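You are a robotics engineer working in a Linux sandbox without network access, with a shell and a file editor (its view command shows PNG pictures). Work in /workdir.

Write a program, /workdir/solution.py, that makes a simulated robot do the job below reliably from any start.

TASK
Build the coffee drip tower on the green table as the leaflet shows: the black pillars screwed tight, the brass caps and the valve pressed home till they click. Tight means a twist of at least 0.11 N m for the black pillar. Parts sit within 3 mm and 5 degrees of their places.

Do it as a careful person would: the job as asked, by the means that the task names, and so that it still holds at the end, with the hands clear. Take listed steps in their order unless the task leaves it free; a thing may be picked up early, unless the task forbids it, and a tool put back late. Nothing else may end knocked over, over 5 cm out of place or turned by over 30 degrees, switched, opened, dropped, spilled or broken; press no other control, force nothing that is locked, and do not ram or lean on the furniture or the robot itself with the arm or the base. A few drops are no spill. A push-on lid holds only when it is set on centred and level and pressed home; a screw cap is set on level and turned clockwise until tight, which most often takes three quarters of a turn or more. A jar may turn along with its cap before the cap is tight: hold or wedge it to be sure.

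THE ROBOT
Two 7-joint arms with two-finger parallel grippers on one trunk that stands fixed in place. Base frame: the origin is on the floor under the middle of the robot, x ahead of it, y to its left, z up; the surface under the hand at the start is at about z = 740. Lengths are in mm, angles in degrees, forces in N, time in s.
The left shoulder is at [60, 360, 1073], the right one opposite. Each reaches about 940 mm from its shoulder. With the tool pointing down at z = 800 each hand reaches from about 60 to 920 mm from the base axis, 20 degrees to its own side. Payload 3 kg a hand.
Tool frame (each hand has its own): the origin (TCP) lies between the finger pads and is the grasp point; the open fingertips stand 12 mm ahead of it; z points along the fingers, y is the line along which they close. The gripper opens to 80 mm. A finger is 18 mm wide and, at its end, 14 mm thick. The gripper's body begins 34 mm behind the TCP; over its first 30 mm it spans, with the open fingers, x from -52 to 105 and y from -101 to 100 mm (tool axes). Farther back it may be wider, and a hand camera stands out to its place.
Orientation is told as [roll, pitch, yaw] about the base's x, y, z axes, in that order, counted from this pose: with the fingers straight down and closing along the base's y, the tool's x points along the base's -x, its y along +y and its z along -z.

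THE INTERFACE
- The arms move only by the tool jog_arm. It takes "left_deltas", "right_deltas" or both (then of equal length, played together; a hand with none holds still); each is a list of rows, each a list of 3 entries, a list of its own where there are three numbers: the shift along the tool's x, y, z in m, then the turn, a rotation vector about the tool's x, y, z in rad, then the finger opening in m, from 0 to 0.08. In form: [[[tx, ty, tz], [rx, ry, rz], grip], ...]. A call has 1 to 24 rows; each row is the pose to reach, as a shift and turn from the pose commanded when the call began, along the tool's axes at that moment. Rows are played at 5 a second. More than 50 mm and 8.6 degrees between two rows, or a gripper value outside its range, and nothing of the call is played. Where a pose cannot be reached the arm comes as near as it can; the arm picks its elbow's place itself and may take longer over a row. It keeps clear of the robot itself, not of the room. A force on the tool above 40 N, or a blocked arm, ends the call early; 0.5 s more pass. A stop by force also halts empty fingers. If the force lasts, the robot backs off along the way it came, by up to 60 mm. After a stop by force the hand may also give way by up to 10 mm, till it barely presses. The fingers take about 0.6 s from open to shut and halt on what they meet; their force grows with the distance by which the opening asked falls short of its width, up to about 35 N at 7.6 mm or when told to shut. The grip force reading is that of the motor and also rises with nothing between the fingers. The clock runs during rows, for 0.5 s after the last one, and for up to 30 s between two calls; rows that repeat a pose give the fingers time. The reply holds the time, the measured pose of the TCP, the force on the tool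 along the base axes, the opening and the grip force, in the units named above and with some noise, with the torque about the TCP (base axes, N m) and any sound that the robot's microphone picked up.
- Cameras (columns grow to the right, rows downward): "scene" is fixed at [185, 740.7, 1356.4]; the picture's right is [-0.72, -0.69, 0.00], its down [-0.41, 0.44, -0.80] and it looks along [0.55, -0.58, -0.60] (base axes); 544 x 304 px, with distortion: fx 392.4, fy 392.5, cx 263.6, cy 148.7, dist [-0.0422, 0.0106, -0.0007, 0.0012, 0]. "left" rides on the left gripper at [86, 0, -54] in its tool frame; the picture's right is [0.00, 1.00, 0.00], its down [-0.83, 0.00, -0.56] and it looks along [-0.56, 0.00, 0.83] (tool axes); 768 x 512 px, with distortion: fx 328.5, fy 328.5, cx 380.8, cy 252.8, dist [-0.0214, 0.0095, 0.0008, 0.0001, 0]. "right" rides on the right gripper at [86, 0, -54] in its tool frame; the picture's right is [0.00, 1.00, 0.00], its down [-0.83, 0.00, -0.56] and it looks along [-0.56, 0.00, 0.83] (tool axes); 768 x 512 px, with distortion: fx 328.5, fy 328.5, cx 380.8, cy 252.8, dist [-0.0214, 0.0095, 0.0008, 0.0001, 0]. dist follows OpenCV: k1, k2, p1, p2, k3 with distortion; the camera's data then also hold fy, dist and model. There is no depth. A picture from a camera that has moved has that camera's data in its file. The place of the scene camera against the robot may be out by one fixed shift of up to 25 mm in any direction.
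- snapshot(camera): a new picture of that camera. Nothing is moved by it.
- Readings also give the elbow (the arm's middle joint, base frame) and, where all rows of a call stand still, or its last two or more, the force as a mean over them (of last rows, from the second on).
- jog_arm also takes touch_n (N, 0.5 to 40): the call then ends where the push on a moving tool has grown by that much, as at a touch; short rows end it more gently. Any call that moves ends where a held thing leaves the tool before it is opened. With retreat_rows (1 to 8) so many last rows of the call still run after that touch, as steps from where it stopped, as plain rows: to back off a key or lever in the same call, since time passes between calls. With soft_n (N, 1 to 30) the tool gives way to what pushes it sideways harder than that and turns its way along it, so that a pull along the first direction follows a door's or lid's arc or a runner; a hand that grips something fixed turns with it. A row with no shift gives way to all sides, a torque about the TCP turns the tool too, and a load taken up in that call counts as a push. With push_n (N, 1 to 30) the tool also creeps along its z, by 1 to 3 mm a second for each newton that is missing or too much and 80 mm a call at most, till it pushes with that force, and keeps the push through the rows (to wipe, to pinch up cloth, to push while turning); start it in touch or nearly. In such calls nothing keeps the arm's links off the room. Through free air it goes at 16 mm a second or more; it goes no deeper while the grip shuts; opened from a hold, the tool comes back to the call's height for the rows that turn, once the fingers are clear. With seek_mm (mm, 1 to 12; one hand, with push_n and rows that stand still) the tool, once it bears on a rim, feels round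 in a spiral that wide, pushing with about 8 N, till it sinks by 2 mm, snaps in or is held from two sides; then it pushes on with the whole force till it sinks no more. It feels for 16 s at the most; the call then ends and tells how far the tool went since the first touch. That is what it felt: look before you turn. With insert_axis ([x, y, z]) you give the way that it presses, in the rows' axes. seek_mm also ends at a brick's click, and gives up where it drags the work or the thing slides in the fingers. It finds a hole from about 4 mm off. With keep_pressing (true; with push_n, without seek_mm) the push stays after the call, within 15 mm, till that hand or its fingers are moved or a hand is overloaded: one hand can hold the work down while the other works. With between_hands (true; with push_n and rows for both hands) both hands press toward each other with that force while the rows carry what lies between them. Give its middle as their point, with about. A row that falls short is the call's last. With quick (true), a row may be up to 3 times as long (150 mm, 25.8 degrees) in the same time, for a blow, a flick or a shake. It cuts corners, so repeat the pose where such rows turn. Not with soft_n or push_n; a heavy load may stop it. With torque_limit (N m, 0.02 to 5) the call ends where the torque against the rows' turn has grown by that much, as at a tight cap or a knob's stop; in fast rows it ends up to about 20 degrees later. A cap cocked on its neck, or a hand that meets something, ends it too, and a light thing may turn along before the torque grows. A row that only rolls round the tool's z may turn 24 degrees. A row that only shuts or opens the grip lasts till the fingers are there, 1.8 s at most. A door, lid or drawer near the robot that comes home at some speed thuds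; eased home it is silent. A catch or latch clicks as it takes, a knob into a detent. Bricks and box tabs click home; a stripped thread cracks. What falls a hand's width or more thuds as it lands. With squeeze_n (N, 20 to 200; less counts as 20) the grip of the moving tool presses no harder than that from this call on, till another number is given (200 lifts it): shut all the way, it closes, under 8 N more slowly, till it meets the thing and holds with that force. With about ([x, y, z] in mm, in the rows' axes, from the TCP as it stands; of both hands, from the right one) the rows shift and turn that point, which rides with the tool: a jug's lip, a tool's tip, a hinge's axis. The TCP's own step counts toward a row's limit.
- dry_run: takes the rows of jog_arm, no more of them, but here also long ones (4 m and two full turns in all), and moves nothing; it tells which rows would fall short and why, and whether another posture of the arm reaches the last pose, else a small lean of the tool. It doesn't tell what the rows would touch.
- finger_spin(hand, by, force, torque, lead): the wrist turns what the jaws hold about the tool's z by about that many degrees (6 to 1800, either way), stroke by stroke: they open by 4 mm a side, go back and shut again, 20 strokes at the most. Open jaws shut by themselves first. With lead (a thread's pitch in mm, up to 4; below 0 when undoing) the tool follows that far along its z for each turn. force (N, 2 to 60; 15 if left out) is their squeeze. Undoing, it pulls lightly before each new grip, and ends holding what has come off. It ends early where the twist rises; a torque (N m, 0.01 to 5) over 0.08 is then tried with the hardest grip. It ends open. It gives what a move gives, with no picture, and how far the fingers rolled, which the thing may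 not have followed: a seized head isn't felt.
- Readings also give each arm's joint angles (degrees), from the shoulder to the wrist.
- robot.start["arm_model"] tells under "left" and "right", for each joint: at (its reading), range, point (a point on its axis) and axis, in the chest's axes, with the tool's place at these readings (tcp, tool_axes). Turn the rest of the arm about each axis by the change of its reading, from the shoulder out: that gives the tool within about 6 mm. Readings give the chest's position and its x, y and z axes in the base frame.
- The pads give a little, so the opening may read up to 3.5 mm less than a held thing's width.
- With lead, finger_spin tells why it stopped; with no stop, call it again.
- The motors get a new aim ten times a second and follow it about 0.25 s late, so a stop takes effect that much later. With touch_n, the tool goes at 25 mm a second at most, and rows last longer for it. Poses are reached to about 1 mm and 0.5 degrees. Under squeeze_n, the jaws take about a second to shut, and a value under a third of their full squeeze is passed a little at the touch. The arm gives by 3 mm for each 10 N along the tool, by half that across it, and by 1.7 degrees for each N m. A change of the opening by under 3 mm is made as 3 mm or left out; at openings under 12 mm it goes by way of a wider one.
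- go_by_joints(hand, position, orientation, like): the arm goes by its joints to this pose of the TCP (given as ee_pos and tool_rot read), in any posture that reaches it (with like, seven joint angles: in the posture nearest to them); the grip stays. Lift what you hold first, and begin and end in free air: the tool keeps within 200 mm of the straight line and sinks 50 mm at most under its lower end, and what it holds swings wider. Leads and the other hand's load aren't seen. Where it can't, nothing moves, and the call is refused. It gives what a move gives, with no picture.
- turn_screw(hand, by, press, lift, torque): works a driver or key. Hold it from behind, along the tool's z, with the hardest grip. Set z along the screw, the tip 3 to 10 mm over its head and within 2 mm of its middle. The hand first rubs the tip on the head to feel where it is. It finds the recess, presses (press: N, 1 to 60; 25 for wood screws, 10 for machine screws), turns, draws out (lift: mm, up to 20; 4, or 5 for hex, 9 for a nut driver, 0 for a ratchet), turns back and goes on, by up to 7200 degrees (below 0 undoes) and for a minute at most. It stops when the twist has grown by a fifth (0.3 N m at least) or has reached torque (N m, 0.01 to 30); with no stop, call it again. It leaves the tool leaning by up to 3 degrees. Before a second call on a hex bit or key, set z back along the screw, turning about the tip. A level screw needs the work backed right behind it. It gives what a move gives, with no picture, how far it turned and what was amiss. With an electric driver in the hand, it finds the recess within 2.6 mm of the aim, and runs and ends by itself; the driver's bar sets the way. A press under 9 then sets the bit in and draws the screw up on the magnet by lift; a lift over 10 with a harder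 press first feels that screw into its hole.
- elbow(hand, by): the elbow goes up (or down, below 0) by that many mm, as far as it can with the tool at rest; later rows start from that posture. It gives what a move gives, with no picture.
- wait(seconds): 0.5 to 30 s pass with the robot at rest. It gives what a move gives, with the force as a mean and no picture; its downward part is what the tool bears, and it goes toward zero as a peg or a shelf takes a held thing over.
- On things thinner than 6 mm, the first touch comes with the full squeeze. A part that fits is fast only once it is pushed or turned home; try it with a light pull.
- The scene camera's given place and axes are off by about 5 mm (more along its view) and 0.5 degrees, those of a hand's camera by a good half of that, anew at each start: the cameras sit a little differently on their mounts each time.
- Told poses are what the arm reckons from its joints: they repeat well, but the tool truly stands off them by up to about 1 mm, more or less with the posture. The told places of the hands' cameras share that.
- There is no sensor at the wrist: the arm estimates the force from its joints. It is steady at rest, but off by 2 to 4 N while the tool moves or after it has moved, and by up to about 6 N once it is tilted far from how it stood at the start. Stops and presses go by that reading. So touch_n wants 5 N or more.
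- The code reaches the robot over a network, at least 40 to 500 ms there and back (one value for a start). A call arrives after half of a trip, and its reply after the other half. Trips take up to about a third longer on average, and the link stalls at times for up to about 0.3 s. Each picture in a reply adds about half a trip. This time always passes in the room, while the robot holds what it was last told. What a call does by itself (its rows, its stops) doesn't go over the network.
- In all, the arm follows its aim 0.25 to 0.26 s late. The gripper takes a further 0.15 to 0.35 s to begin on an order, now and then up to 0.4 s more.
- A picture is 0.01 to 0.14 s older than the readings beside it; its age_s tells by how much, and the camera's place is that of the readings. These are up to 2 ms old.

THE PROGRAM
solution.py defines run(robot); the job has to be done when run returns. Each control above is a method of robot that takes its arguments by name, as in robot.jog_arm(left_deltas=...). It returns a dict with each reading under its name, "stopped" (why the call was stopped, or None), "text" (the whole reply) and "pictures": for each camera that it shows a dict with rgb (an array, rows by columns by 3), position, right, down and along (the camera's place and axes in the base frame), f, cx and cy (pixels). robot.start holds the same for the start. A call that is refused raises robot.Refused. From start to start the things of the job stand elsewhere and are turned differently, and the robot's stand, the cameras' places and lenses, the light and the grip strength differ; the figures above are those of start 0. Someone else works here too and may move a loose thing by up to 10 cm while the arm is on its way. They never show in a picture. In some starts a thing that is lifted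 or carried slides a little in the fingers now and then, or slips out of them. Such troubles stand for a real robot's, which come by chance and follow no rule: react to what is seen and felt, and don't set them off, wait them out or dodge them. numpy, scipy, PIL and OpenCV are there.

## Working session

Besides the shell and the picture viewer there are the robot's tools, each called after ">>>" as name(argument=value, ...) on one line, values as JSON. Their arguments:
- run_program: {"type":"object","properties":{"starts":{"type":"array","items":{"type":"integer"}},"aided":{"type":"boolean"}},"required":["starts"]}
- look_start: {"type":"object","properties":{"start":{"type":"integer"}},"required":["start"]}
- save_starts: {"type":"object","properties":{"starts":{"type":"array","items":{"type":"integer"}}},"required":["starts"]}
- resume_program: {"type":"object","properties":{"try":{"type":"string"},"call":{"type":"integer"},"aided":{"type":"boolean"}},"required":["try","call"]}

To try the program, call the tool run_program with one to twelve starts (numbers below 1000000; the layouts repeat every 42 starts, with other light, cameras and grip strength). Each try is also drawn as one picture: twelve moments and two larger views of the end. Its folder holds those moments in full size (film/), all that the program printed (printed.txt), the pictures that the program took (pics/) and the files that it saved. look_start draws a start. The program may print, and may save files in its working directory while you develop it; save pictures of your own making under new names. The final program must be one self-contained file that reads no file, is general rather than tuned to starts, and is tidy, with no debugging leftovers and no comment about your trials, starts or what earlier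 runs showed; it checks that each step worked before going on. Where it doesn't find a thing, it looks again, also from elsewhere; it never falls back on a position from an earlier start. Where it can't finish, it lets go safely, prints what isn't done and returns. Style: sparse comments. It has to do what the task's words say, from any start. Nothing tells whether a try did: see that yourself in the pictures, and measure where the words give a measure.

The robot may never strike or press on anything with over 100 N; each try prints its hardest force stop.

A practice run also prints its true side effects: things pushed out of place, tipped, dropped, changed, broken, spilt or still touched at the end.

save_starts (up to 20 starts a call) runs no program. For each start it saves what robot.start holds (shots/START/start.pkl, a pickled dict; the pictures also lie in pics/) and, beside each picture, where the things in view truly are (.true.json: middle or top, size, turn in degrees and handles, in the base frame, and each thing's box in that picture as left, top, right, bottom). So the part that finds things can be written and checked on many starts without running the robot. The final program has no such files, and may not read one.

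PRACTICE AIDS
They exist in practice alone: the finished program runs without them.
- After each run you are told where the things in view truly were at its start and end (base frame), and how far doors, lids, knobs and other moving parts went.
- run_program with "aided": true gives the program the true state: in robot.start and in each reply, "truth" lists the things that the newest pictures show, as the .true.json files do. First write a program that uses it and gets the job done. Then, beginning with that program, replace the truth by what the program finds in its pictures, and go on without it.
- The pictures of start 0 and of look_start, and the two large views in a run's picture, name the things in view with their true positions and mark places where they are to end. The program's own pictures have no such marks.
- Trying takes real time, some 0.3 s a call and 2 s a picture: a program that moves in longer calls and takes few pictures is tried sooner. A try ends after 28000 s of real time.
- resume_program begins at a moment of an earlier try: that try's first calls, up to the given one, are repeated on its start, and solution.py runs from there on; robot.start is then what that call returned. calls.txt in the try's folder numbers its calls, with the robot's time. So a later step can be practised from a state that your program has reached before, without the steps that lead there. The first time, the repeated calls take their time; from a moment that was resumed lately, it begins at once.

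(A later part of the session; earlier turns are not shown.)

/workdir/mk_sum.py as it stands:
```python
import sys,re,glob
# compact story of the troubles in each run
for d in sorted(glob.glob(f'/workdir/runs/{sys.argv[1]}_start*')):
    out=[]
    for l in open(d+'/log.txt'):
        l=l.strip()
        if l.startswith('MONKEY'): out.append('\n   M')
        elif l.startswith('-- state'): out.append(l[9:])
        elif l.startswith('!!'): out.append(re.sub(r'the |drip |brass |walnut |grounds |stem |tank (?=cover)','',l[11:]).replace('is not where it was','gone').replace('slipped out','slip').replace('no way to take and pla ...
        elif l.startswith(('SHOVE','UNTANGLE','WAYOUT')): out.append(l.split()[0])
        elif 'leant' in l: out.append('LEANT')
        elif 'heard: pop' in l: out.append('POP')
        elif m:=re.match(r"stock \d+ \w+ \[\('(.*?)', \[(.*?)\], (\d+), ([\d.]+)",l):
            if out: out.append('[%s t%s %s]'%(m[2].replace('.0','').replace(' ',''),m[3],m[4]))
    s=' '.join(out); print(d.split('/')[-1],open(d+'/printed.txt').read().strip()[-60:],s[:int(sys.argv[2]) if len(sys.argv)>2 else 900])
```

>>> run_program(starts=[43,44,45,46,48,49,50,52], aided=true)

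```text
start 43: the program ran to its end; ended at 6111 s after 2336 calls; force stops 0; side effects: ct ball2 on the floor; picture: runs/049_start43/film.png
truly, at the start (base frame, mm): beech pillar middle [773.0, -77.0, 811.0], turned -91.0 degrees; beech pillar middle [772.0, -132.0, 811.0], turned -91.0 degrees; beech pillar middle [770.0, -187.0, 811.0], turned -91.0 degrees; walnut ring middle [480.0, 176.0, 745.0], turned 91.0 degrees; walnut ring middle [711.0, 264.0, 745.0], turned -133.0 degrees; amber carafe middle [495.0, 373.0, 774.0], turned 86.0 degrees; grounds glass middle [734.0, 417.0, 774.0], turned -82.0 degrees; blue drip tank middle [865.0, 381.0, 779.0], turned -3.0 degrees; stem filter middle [895.0, -149.0, 766.0], turned 73.0 degrees; drip spreader middle [847.0, -52.0, 748.0], turned -79.0 degrees; tank cover middle [846.0, 111.0, 748.0], turned 32.0 degrees; black pillar middle [703.0, -75.0, 814.0], turned -91.0 degrees; brass cap middle [654.0, -111.0, 760.0], turned -160.0 degrees; black pillar middle [702.0, -130.0, 814.0], turned -91.0 degrees; brass cap middle [558.0, -91.0, 748.0], turned 167.0 degrees; black pillar middle [700.0, -185.0, 814.0], turned -91.0 degrees
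truly, at the end (base frame, mm): beech pillar middle [731.0, 51.0, 933.0], turned -145.0 degrees; beech pillar middle [662.0, 124.0, 933.0], turned -92.0 degrees; beech pillar middle [634.0, 27.0, 933.0], turned -121.0 degrees; walnut ring middle [666.0, 57.0, 868.0], turned 134.0 degrees; walnut ring middle [665.0, 58.0, 978.0], turned 134.0 degrees; amber carafe middle [677.0, 68.0, 797.0], turned -33.0 degrees; grounds glass middle [676.0, 67.0, 889.0], turned -99.0 degrees; blue drip tank middle [865.0, 381.0, 779.0], turned -3.0 degrees; drip spreader middle [676.0, 66.0, 925.0], turned -161.0 degrees; tank cover middle [489.0, -240.0, 748.0], turned 47.0 degrees; black pillar middle [732.0, 51.0, 825.0], turned -74.0 degrees; brass cap middle [731.0, 51.0, 994.0], turned 175.0 degrees; black pillar middle [634.0, 27.0, 825.0], turned -61.0 degrees; black pillar middle [662.0, 124.0, 825.0], turned -150.0 degrees; brass cap middle [662.0, 124.0, 994.0], turned 75.0 degrees; drip valve middle [664.0, -234.0, 812.0], turned -91.0 degrees
TROUBLE gave up on the brass cap 15

start 44: the program ran to its end; ended at 946 s after 286 calls; force stops 0; side effects: none; picture: runs/049_start44/film.png
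truly, at the start (base frame, mm): beech pillar middle [722.0, -51.0, 811.0], turned -82.0 degrees; beech pillar middle [729.0, -106.0, 811.0], turned -82.0 degrees; beech pillar middle [736.0, -160.0, 811.0], turned -82.0 degrees; walnut ring middle [572.0, 284.0, 745.0], turned -173.0 degrees; walnut ring middle [437.0, 119.0, 745.0], turned 168.0 degrees; amber carafe middle [593.0, 423.0, 774.0], turned 94.0 degrees; grounds glass middle [423.0, 409.0, 774.0], turned -56.0 degrees; blue drip tank middle [408.0, 263.0, 779.0], turned -7.0 degrees; stem filter middle [689.0, 270.0, 766.0], turned 42.0 degrees; drip spreader middle [773.0, 155.0, 748.0], turned -141.0 degrees; tank cover middle [827.0, 17.0, 748.0], turned 173.0 degrees; black pillar middle [652.0, -61.0, 814.0], turned -82.0 degrees; brass cap middle [545.0, -154.0, 748.0], turned 126.0 degrees; black pillar middle [660.0, -115.0, 814.0], turned -82.0 degrees; brass cap middle [490.0, -141.0, 748.0], turned -126.0 degrees; black pillar middle [667.0, -170.0, 814.0], turned -82.0 degrees
truly, at the end (base frame, mm): beech pillar middle [722.0, -51.0, 811.0], turned -82.0 degrees; beech pillar middle [729.0, -106.0, 811.0], turned -82.0 degrees; beech pillar middle [736.0, -160.0, 811.0], turned -82.0 degrees; walnut ring middle [572.0, 283.0, 745.0], turned -173.0 degrees; walnut ring middle [620.0, 97.0, 868.0], turned 144.0 degrees; amber carafe middle [628.0, 109.0, 797.0], turned -48.0 degrees; grounds glass middle [628.0, 108.0, 889.0], turned -92.0 degrees; blue drip tank middle [408.0, 263.0, 779.0], turned -7.0 degrees; stem filter middle [564.0, 274.0, 752.0], turned -140.0 degrees; drip spreader middle [400.0, -222.0, 748.0], turned -171.0 degrees; tank cover middle [520.0, -252.0, 748.0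], turned 173.0 degrees; black pillar middle [686.0, 103.0, 825.0], turned -50.0 degrees; brass cap middle [545.0, -154.0, 748.0], turned 126.0 degrees; black pillar middle [594.0, 62.0, 825.0], turned -50.0 degrees; brass cap middle [490.0, -141.0, 748.0], turned -126.0 degrees; black pillar middle [605.0, 162.0, 825.0], turned -139.0 degrees
TROUBLE gave up on the stem filter 7

start 45: the program ran to its end; ended at 1424 s after 531 calls; force stops 0; side effects: none; picture: runs/049_start45/film.png
truly, at the start (base frame, mm): beech pillar middle [679.0, -214.0, 811.0], turned -92.0 degrees; beech pillar middle [677.0, -269.0, 811.0], turned -92.0 degrees; beech pillar middle [675.0, -324.0, 811.0], turned -92.0 degrees; walnut ring middle [382.0, 170.0, 745.0], turned 100.0 degrees; walnut ring middle [709.0, 170.0, 745.0], turned -87.0 degrees; amber carafe middle [540.0, 285.0, 774.0], turned -81.0 degrees; grounds glass middle [630.0, 319.0, 774.0], turned 0.0 degrees; blue drip tank middle [708.0, 296.0, 779.0], turned -86.0 degrees; stem filter middle [359.0, -204.0, 766.0], turned 170.0 degrees; drip spreader middle [812.0, -102.0, 748.0], turned -25.0 degrees; tank cover middle [584.0, 124.0, 748.0], turned 44.0 degrees; black pillar middle [609.0, -211.0, 814.0], turned -92.0 degrees; brass cap middle [614.0, -426.0, 748.0], turned 69.0 degrees; black pillar middle [607.0, -266.0, 814.0], turned -92.0 degrees; brass cap middle [794.0, -185.0, 748.0], turned -175.0 degrees; black pillar middle [605.0, -321.0, 814.0], turned -92.0 degrees
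truly, at the end (base frame, mm): beech pillar middle [629.0, -51.0, 932.0], turned -127.0 degrees; beech pillar middle [554.0, 16.0, 932.0], turned -146.0 degrees; beech pillar middle [534.0, -83.0, 932.0], turned -44.0 degrees; walnut ring middle [568.0, -25.0, 868.0], turned 19.0 degrees; walnut ring middle [563.0, -51.0, 978.0], turned -42.0 degrees; amber carafe middle [572.0, -39.0, 797.0], turned -92.0 degrees; grounds glass middle [572.0, -39.0, 889.0], turned -14.0 degrees; blue drip tank middle [573.0, -40.0, 1004.0], turned -127.0 degrees; stem filter middle [572.0, -39.0, 885.0], turned -172.0 degrees; drip spreader middle [572.0, -40.0, 924.0], turned -22.0 degrees; tank cover middle [573.0, -41.0, 1044.0], turned -102.0 degrees; black pillar middle [553.0, 16.0, 825.0], turned -71.0 degrees; brass cap middle [534.0, -83.0, 993.0], turned -41.0 degrees; black pillar middle [534.0, -83.0, 825.0], turned -56.0 degrees; brass cap middle [554.0, 16.0, 993.0], turned 21.0 degrees; black pillar middle [629.0, -51.0, 825.0], turned -130.0 degrees
finished 1424.4 19

start 46: the program ran to its end; ended at 1424 s after 494 calls; force stops 0; side effects: none; picture: runs/049_start46/film.png
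truly, at the start (base frame, mm): beech pillar middle [621.0, -132.0, 811.0], turned -95.0 degrees; beech pillar middle [616.0, -187.0, 811.0], turned -95.0 degrees; beech pillar middle [611.0, -241.0, 811.0], turned -95.0 degrees; walnut ring middle [613.0, 200.0, 745.0], turned -85.0 degrees; walnut ring middle [755.0, 193.0, 745.0], turned -97.0 degrees; amber carafe middle [506.0, 387.0, 774.0], turned 102.0 degrees; grounds glass middle [648.0, 363.0, 774.0], turned -151.0 degrees; blue drip tank middle [767.0, 322.0, 779.0], turned 94.0 degrees; stem filter middle [850.0, -81.0, 766.0], turned 3.0 degrees; drip spreader middle [784.0, -305.0, 748.0], turned -72.0 degrees; tank cover middle [492.0, 195.0, 748.0], turned 73.0 degrees; black pillar middle [551.0, -126.0, 814.0], turned -95.0 degrees; brass cap middle [630.0, -383.0, 748.0], turned -5.0 degrees; black pillar middle [546.0, -181.0, 814.0], turned -95.0 degrees; brass cap middle [748.0, -191.0, 748.0], turned -156.0 degrees; black pillar middle [542.0, -236.0, 814.0], turned -95.0 degrees
truly, at the end (base frame, mm): beech pillar middle [833.0, 241.0, 751.0], turned -178.0 degrees; beech pillar middle [589.0, -28.0, 933.0], turned -86.0 degrees; beech pillar middle [609.0, 71.0, 933.0], turned -87.0 degrees; walnut ring middle [642.0, 13.0, 868.0], turned -101.0 degrees; walnut ring middle [604.0, 0.0, 928.0], turned 34.0 degrees; amber carafe middle [625.0, 16.0, 797.0], turned 108.0 degrees; grounds glass middle [628.0, 16.0, 889.0], turned -162.0 degrees; blue drip tank middle [767.0, 322.0, 779.0], turned 94.0 degrees; stem filter middle [628.0, 15.0, 886.0], turned 128.0 degrees; drip spreader middle [628.0, 17.0, 925.0], turned -40.0 degrees; tank cover middle [492.0, 195.0, 748.0], turned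 73.0 degrees; black pillar middle [684.0, 5.0, 825.0], turned -69.0 degrees; brass cap middle [630.0, -383.0, 748.0], turned -5.0 degrees; black pillar middle [589.0, -28.0, 825.0], turned -40.0 degrees; brass cap middle [748.0, -191.0, 748.0], turned -156.0 degrees; black pillar middle [609.0, 71.0, 825.0], turned -145.0 degrees
TROUBLE gave up on the walnut ring 12

start 48: the program ran to its end; ended at 1109 s after 253 calls; force stops 0; side effects: none; picture: runs/049_start48/film.png
truly, at the start (base frame, mm): beech pillar middle [646.0, 24.0, 811.0], turned -92.0 degrees; beech pillar middle [644.0, -31.0, 811.0], turned -92.0 degrees; beech pillar middle [641.0, -86.0, 811.0], turned -92.0 degrees; walnut ring middle [385.0, 229.0, 745.0], turned 170.0 degrees; walnut ring middle [724.0, 337.0, 745.0], turned -112.0 degrees; amber carafe middle [438.0, 478.0, 774.0], turned -109.0 degrees; grounds glass middle [751.0, 474.0, 774.0], turned -169.0 degrees; blue drip tank middle [542.0, 289.0, 779.0], turned 86.0 degrees; stem filter middle [866.0, 42.0, 766.0], turned 152.0 degrees; drip spreader middle [801.0, 166.0, 748.0], turned -91.0 degrees; tank cover middle [731.0, -35.0, 748.0], turned 172.0 degrees; black pillar middle [576.0, 27.0, 814.0], turned -92.0 degrees; brass cap middle [428.0, 51.0, 748.0], turned 91.0 degrees; black pillar middle [574.0, -28.0, 814.0], turned -92.0 degrees; brass cap middle [574.0, -185.0, 748.0], turned 37.0 degrees; black pillar middle [572.0, -83.0, 814.0], turned -92.0 degrees
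truly, at the end (base frame, mm): beech pillar middle [646.0, 24.0, 811.0], turned -92.0 degrees; beech pillar middle [644.0, -31.0, 811.0], turned -92.0 degrees; beech pillar middle [641.0, -86.0, 811.0], turned -92.0 degrees; walnut ring middle [385.0, 229.0, 745.0], turned 170.0 degrees; walnut ring middle [724.0, 337.0, 745.0], turned -112.0 degrees; amber carafe middle [304.0, 392.0, 769.0], turned -108.0 degrees; grounds glass middle [751.0, 474.0, 774.0], turned -169.0 degrees; blue drip tank middle [542.0, 289.0, 779.0], turned 86.0 degrees; stem filter middle [866.0, 42.0, 766.0], turned 152.0 degrees; drip spreader middle [801.0, 166.0, 748.0], turned -91.0 degrees; tank cover middle [731.0, -35.0, 748.0], turned 172.0 degrees; black pillar middle [631.0, 152.0, 825.0], turned -56.0 degrees; brass cap middle [428.0, 51.0, 748.0], turned 91.0 degrees; black pillar middle [535.0, 120.0, 825.0], turned -41.0 degrees; brass cap middle [574.0, -185.0, 748.0], turned 37.0 degrees; black pillar middle [556.0, 219.0, 825.0], turned -145.0 degrees
TROUBLE gave up on the carafe 4

start 49: the program ran to its end; ended at 1322 s after 481 calls; force stops 0; side effects: none; picture: runs/049_start49/film.png
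truly, at the start (base frame, mm): beech pillar middle [679.0, -116.0, 811.0], turned -83.0 degrees; beech pillar middle [687.0, -170.0, 811.0], turned -83.0 degrees; beech pillar middle [694.0, -225.0, 811.0], turned -83.0 degrees; walnut ring middle [545.0, 224.0, 745.0], turned -60.0 degrees; walnut ring middle [705.0, 193.0, 745.0], turned -97.0 degrees; amber carafe middle [583.0, 367.0, 774.0], turned 117.0 degrees; grounds glass middle [352.0, 7.0, 774.0], turned 122.0 degrees; blue drip tank middle [690.0, 319.0, 779.0], turned 43.0 degrees; stem filter middle [864.0, -160.0, 766.0], turned -25.0 degrees; drip spreader middle [843.0, -30.0, 748.0], turned -90.0 degrees; tank cover middle [742.0, -19.0, 748.0], turned 152.0 degrees; black pillar middle [610.0, -125.0, 814.0], turned -83.0 degrees; brass cap middle [469.0, -275.0, 748.0], turned -139.0 degrees; black pillar middle [617.0, -179.0, 814.0], turned -83.0 degrees; brass cap middle [782.0, -145.0, 748.0], turned 160.0 degrees; black pillar middle [624.0, -234.0, 814.0], turned -83.0 degrees
truly, at the end (base frame, mm): beech pillar middle [634.0, 0.0, 932.0], turned -123.0 degrees; beech pillar middle [559.0, 66.0, 932.0], turned -152.0 degrees; beech pillar middle [539.0, -33.0, 932.0], turned -47.0 degrees; walnut ring middle [592.0, 7.0, 868.0], turned -101.0 degrees; walnut ring middle [592.0, 8.0, 978.0], turned -101.0 degrees; amber carafe middle [578.0, 10.0, 797.0], turned 121.0 degrees; grounds glass middle [577.0, 10.0, 889.0], turned 126.0 degrees; blue drip tank middle [577.0, 10.0, 1004.0], turned 32.0 degrees; stem filter middle [576.0, 10.0, 885.0], turned -20.0 degrees; drip spreader middle [577.0, 9.0, 924.0], turned -56.0 degrees; tank cover middle [576.0, 10.0, 1044.0], turned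 66.0 degrees; black pillar middle [635.0, -1.0, 825.0], turned -69.0 degrees; black pillar middle [539.0, -33.0, 825.0], turned -55.0 degrees; brass cap middle [559.0, 66.0, 993.0], turned 49.0 degrees; black pillar middle [559.0, 66.0, 825.0], turned -144.0 degrees; brass cap middle [635.0, 0.0, 993.0], turned -54.0 degrees
finished 1322.3 19

start 50: the program ran to its end; ended at 1355 s after 465 calls; force stops 0; side effects: none; picture: runs/049_start50/film.png
truly, at the start (base frame, mm): beech pillar middle [710.0, -17.0, 811.0], turned -88.0 degrees; beech pillar middle [711.0, -72.0, 811.0], turned -88.0 degrees; beech pillar middle [713.0, -127.0, 811.0], turned -88.0 degrees; walnut ring middle [584.0, 286.0, 745.0], turned -66.0 degrees; walnut ring middle [774.0, 300.0, 745.0], turned -88.0 degrees; amber carafe middle [389.0, 401.0, 774.0], turned 152.0 degrees; grounds glass middle [573.0, 439.0, 774.0], turned 16.0 degrees; blue drip tank middle [759.0, 436.0, 779.0], turned -33.0 degrees; stem filter middle [512.0, -174.0, 766.0], turned -92.0 degrees; drip spreader middle [466.0, 151.0, 748.0], turned 108.0 degrees; tank cover middle [452.0, -36.0, 748.0], turned -47.0 degrees; black pillar middle [640.0, -19.0, 814.0], turned -88.0 degrees; brass cap middle [767.0, 127.0, 748.0], turned -141.0 degrees; black pillar middle [641.0, -74.0, 814.0], turned -88.0 degrees; brass cap middle [792.0, -152.0, 748.0], turned -127.0 degrees; black pillar middle [643.0, -129.0, 814.0], turned -88.0 degrees
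truly, at the end (base frame, mm): beech pillar middle [590.0, 73.0, 932.0], turned -146.0 degrees; beech pillar middle [685.0, 106.0, 932.0], turned -56.0 degrees; beech pillar middle [610.0, 171.0, 932.0], turned -130.0 degrees; walnut ring middle [643.0, 114.0, 978.0], turned -101.0 degrees; walnut ring middle [643.0, 114.0, 868.0], turned -101.0 degrees; amber carafe middle [629.0, 116.0, 797.0], turned -144.0 degrees; grounds glass middle [629.0, 117.0, 889.0], turned -9.0 degrees; blue drip tank middle [628.0, 116.0, 1004.0], turned -44.0 degrees; stem filter middle [630.0, 117.0, 885.0], turned -72.0 degrees; drip spreader middle [629.0, 117.0, 924.0], turned 89.0 degrees; tank cover middle [627.0, 116.0, 1044.0], turned -71.0 degrees; black pillar middle [685.0, 105.0, 825.0], turned -54.0 degrees; brass cap middle [610.0, 171.0, 993.0], turned 49.0 degrees; black pillar middle [590.0, 73.0, 825.0], turned -56.0 degrees; brass cap middle [590.0, 73.0, 993.0], turned -70.0 degrees; black pillar middle [609.0, 171.0, 825.0], turned -146.0 degrees
finished 1355.0 19

start 52: the program ran to its end; ended at 1534 s after 576 calls; force stops 0; side effects: none; picture: runs/049_start52/film.png
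truly, at the start (base frame, mm): beech pillar middle [794.0, -140.0, 811.0], turned -95.0 degrees; beech pillar middle [789.0, -195.0, 811.0], turned -95.0 degrees; beech pillar middle [784.0, -249.0, 811.0], turned -95.0 degrees; walnut ring middle [623.0, 256.0, 745.0], turned -84.0 degrees; walnut ring middle [793.0, 240.0, 745.0], turned -109.0 degrees; amber carafe middle [537.0, 381.0, 774.0], turned 169.0 degrees; grounds glass middle [716.0, 403.0, 774.0], turned 161.0 degrees; blue drip tank middle [825.0, 402.0, 779.0], turned -137.0 degrees; stem filter middle [927.0, -183.0, 766.0], turned -55.0 degrees; drip spreader middle [870.0, -24.0, 748.0], turned -51.0 degrees; tank cover middle [496.0, 81.0, 748.0], turned 130.0 degrees; black pillar middle [724.0, -134.0, 814.0], turned -95.0 degrees; brass cap middle [858.0, 52.0, 748.0], turned 76.0 degrees; black pillar middle [719.0, -189.0, 814.0], turned -95.0 degrees; brass cap middle [547.0, -216.0, 748.0], turned -74.0 degrees; black pillar middle [715.0, -243.0, 814.0], turned -95.0 degrees
truly, at the end (base frame, mm): beech pillar middle [741.0, 46.0, 932.0], turned -99.0 degrees; beech pillar middle [662.0, 110.0, 932.0], turned -147.0 degrees; beech pillar middle [647.0, 11.0, 932.0], turned -63.0 degrees; walnut ring middle [698.0, 54.0, 978.0], turned -99.0 degrees; walnut ring middle [698.0, 53.0, 868.0], turned -99.0 degrees; amber carafe middle [683.0, 55.0, 797.0], turned -170.0 degrees; grounds glass middle [683.0, 56.0, 889.0], turned 153.0 degrees; blue drip tank middle [684.0, 57.0, 1004.0], turned -145.0 degrees; stem filter middle [683.0, 56.0, 885.0], turned -141.0 degrees; drip spreader middle [684.0, 56.0, 924.0], turned -120.0 degrees; tank cover middle [683.0, 57.0, 1044.0],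 turned 47.0 degrees; black pillar middle [662.0, 110.0, 825.0], turned 159.0 degrees; brass cap middle [741.0, 46.0, 993.0], turned -17.0 degrees; black pillar middle [647.0, 11.0, 825.0], turned -52.0 degrees; brass cap middle [647.0, 11.0, 993.0], turned -40.0 degrees; black pillar middle [741.0, 47.0, 825.0], turned -127.0 degrees
finished 1533.9 19
```

```bash
cd /workdir; python3 mk_sum.py 049 700
```

```text
049_start43 TROUBLE gave up on the brass cap 15 cap slip s1 [523,-118,750 t0 0.74] 
   M carafe slip s2 carafe has moved carafe has tipped in fingers 
   M carafe slip s3 [455,-97,774 t0 0.65] 
   M beech slip s4 [758,-86,811 t0 0.76] beech slip s5 [761,-85,811 t0 0.71] 
   M spreader slip s6 [764,-18,748 t0 0.79] 
   M cap slip s7 noplan cap noplan cap noplan cap noplan cap noplan cap noplan cap noplan cap noplan cap noplan cap noplan cap noplan cap noplan cap noplan cap noplan cap noplan cap noplan cap noplan cap noplan cap noplan cap noplan cap noplan cap
049_start44 TROUBLE gave up on the stem filter 7 
   M filter slip s1 [732,269,752 t103 0.7] 
   M filter slip s2 [745,499,777 t56 0.52] fingers missed filter s3 [778,554,764 t103 0.4] filter gone s4 [779,542,758 t94 0.49] noplan filter no way to shift filter noplan filter no way to shift filter noplan filter no way to shift filter noplan filter no way to shift filter noplan filter no way to shift filter noplan filter no way to shift filter noplan filter no way to shift filter noplan filter no way to shift filter noplan filter
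049_start45 finished 1424.4 19 
   M black slip s1 [493,25,762 t108 0.69] 
   M black slip s2 [493,3,802 t0 0.8] glass gone s3 [548,315,774 t0 0.5] 
   M glass slip s4 [543,273,774 t0 0.51] beech slip s5 [678,-215,811 t0 0.78] 
   M ring slip s6 [690,98,745 t0 0.77] 
   M cap slip s7 [416,-306,748 t101 0.78]
049_start46 TROUBLE gave up on the walnut ring 12 
   M carafe slip s1 [473,91,769 t98 0.63] 
   M carafe slip s2 
   M ring slip s3 [713,61,759 t21 0.78] 
   M glass slip s4 
   M filter slip s5 [601,-120,764 t103 0.55] 
   M filter slip s6 [370,277,752 t103 0.51] 
   M filter slip s7 [597,282,752 t103 0.63] spreader slip s8 [787,-309,748 t0 0.76] 
   M beech slip s9 [594,163,751 t90 0.73] beech slip s10 [637,236,751 t90 0.69] UNTANGLE ring has tipped in fingers no place to put ring down no place to put ring down no place to put ring down no place to put ring down no place to put ring down no place to put ring down no place to put ring down no place to put ring down no place to put ring down no place to put ring down no place to put ring d
049_start48 TROUBLE gave up on the carafe 4 
   M carafe slip s1 [401,343,769 t98 0.61] noplan carafe SHOVE s2 [432,342,769 t98 0.67] noplan carafe SHOVE s3 [415,350,769 t98 0.6] noplan carafe SHOVE s4 [436,375,769 t98 0.68] noplan carafe SHOVE s5 [422,380,769 t98 0.7] noplan carafe SHOVE s6 [393,378,769 t98 0.63] noplan carafe SHOVE s7 [365,386,769 t98 0.66] noplan carafe SHOVE s8 [336,393,769 t98 0.66] noplan carafe SHOVE s9 [308,400,769 t98 0.67] noplan carafe SHOVE s10 [305,391,770 t102 0.68] noplan carafe SHOVE right arm did not get there: it fell short noplan carafe SHOVE right arm did not get there: it fell short noplan carafe SHOVE right arm did not get there: it fell short noplan carafe SHOVE right arm did not get there: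 it f
049_start49 finished 1322.3 19 
   M cover slip s1 [519,113,749 t0 0.8] cap has moved 
   M cover slip s2 [364,182,749 t0 0.81]
049_start50 finished 1355.0 19 
   M spreader slip s1 [485,114,748 t0 0.74] 
   M cover slip s2 [518,46,749 t0 0.81] 
   M cover slip s3 [481,25,749 t0 0.81]
049_start52 finished 1533.9 19 cap gone s1 [855,149,748 t101 0.81] 
   M spreader slip s2 [870,-20,748 t0 0.7] 
   M filter slip s3 [395,19,752 t103 0.53] 
   M beech slip s4 [758,-198,811 t0 0.8]
```

```bash
cd /workdir && wc -l src/* && cat mk.sh
```

```text
  106 src/10_head.py
  290 src/20_vision.py
  151 src/25_parts.py
  392 src/27_finding.py
  123 src/28_reach.py
   97 src/30_arm.py
  141 src/40_plan.py
  284 src/45_bench.py
  435 src/50_job.py
 2019 total
#!/bin/bash
# mk.sh [experiment.py]: build solution.py
cd /workdir; cat src/*.py "$@" > solution.py; python3 -m py_compile solution.py
```

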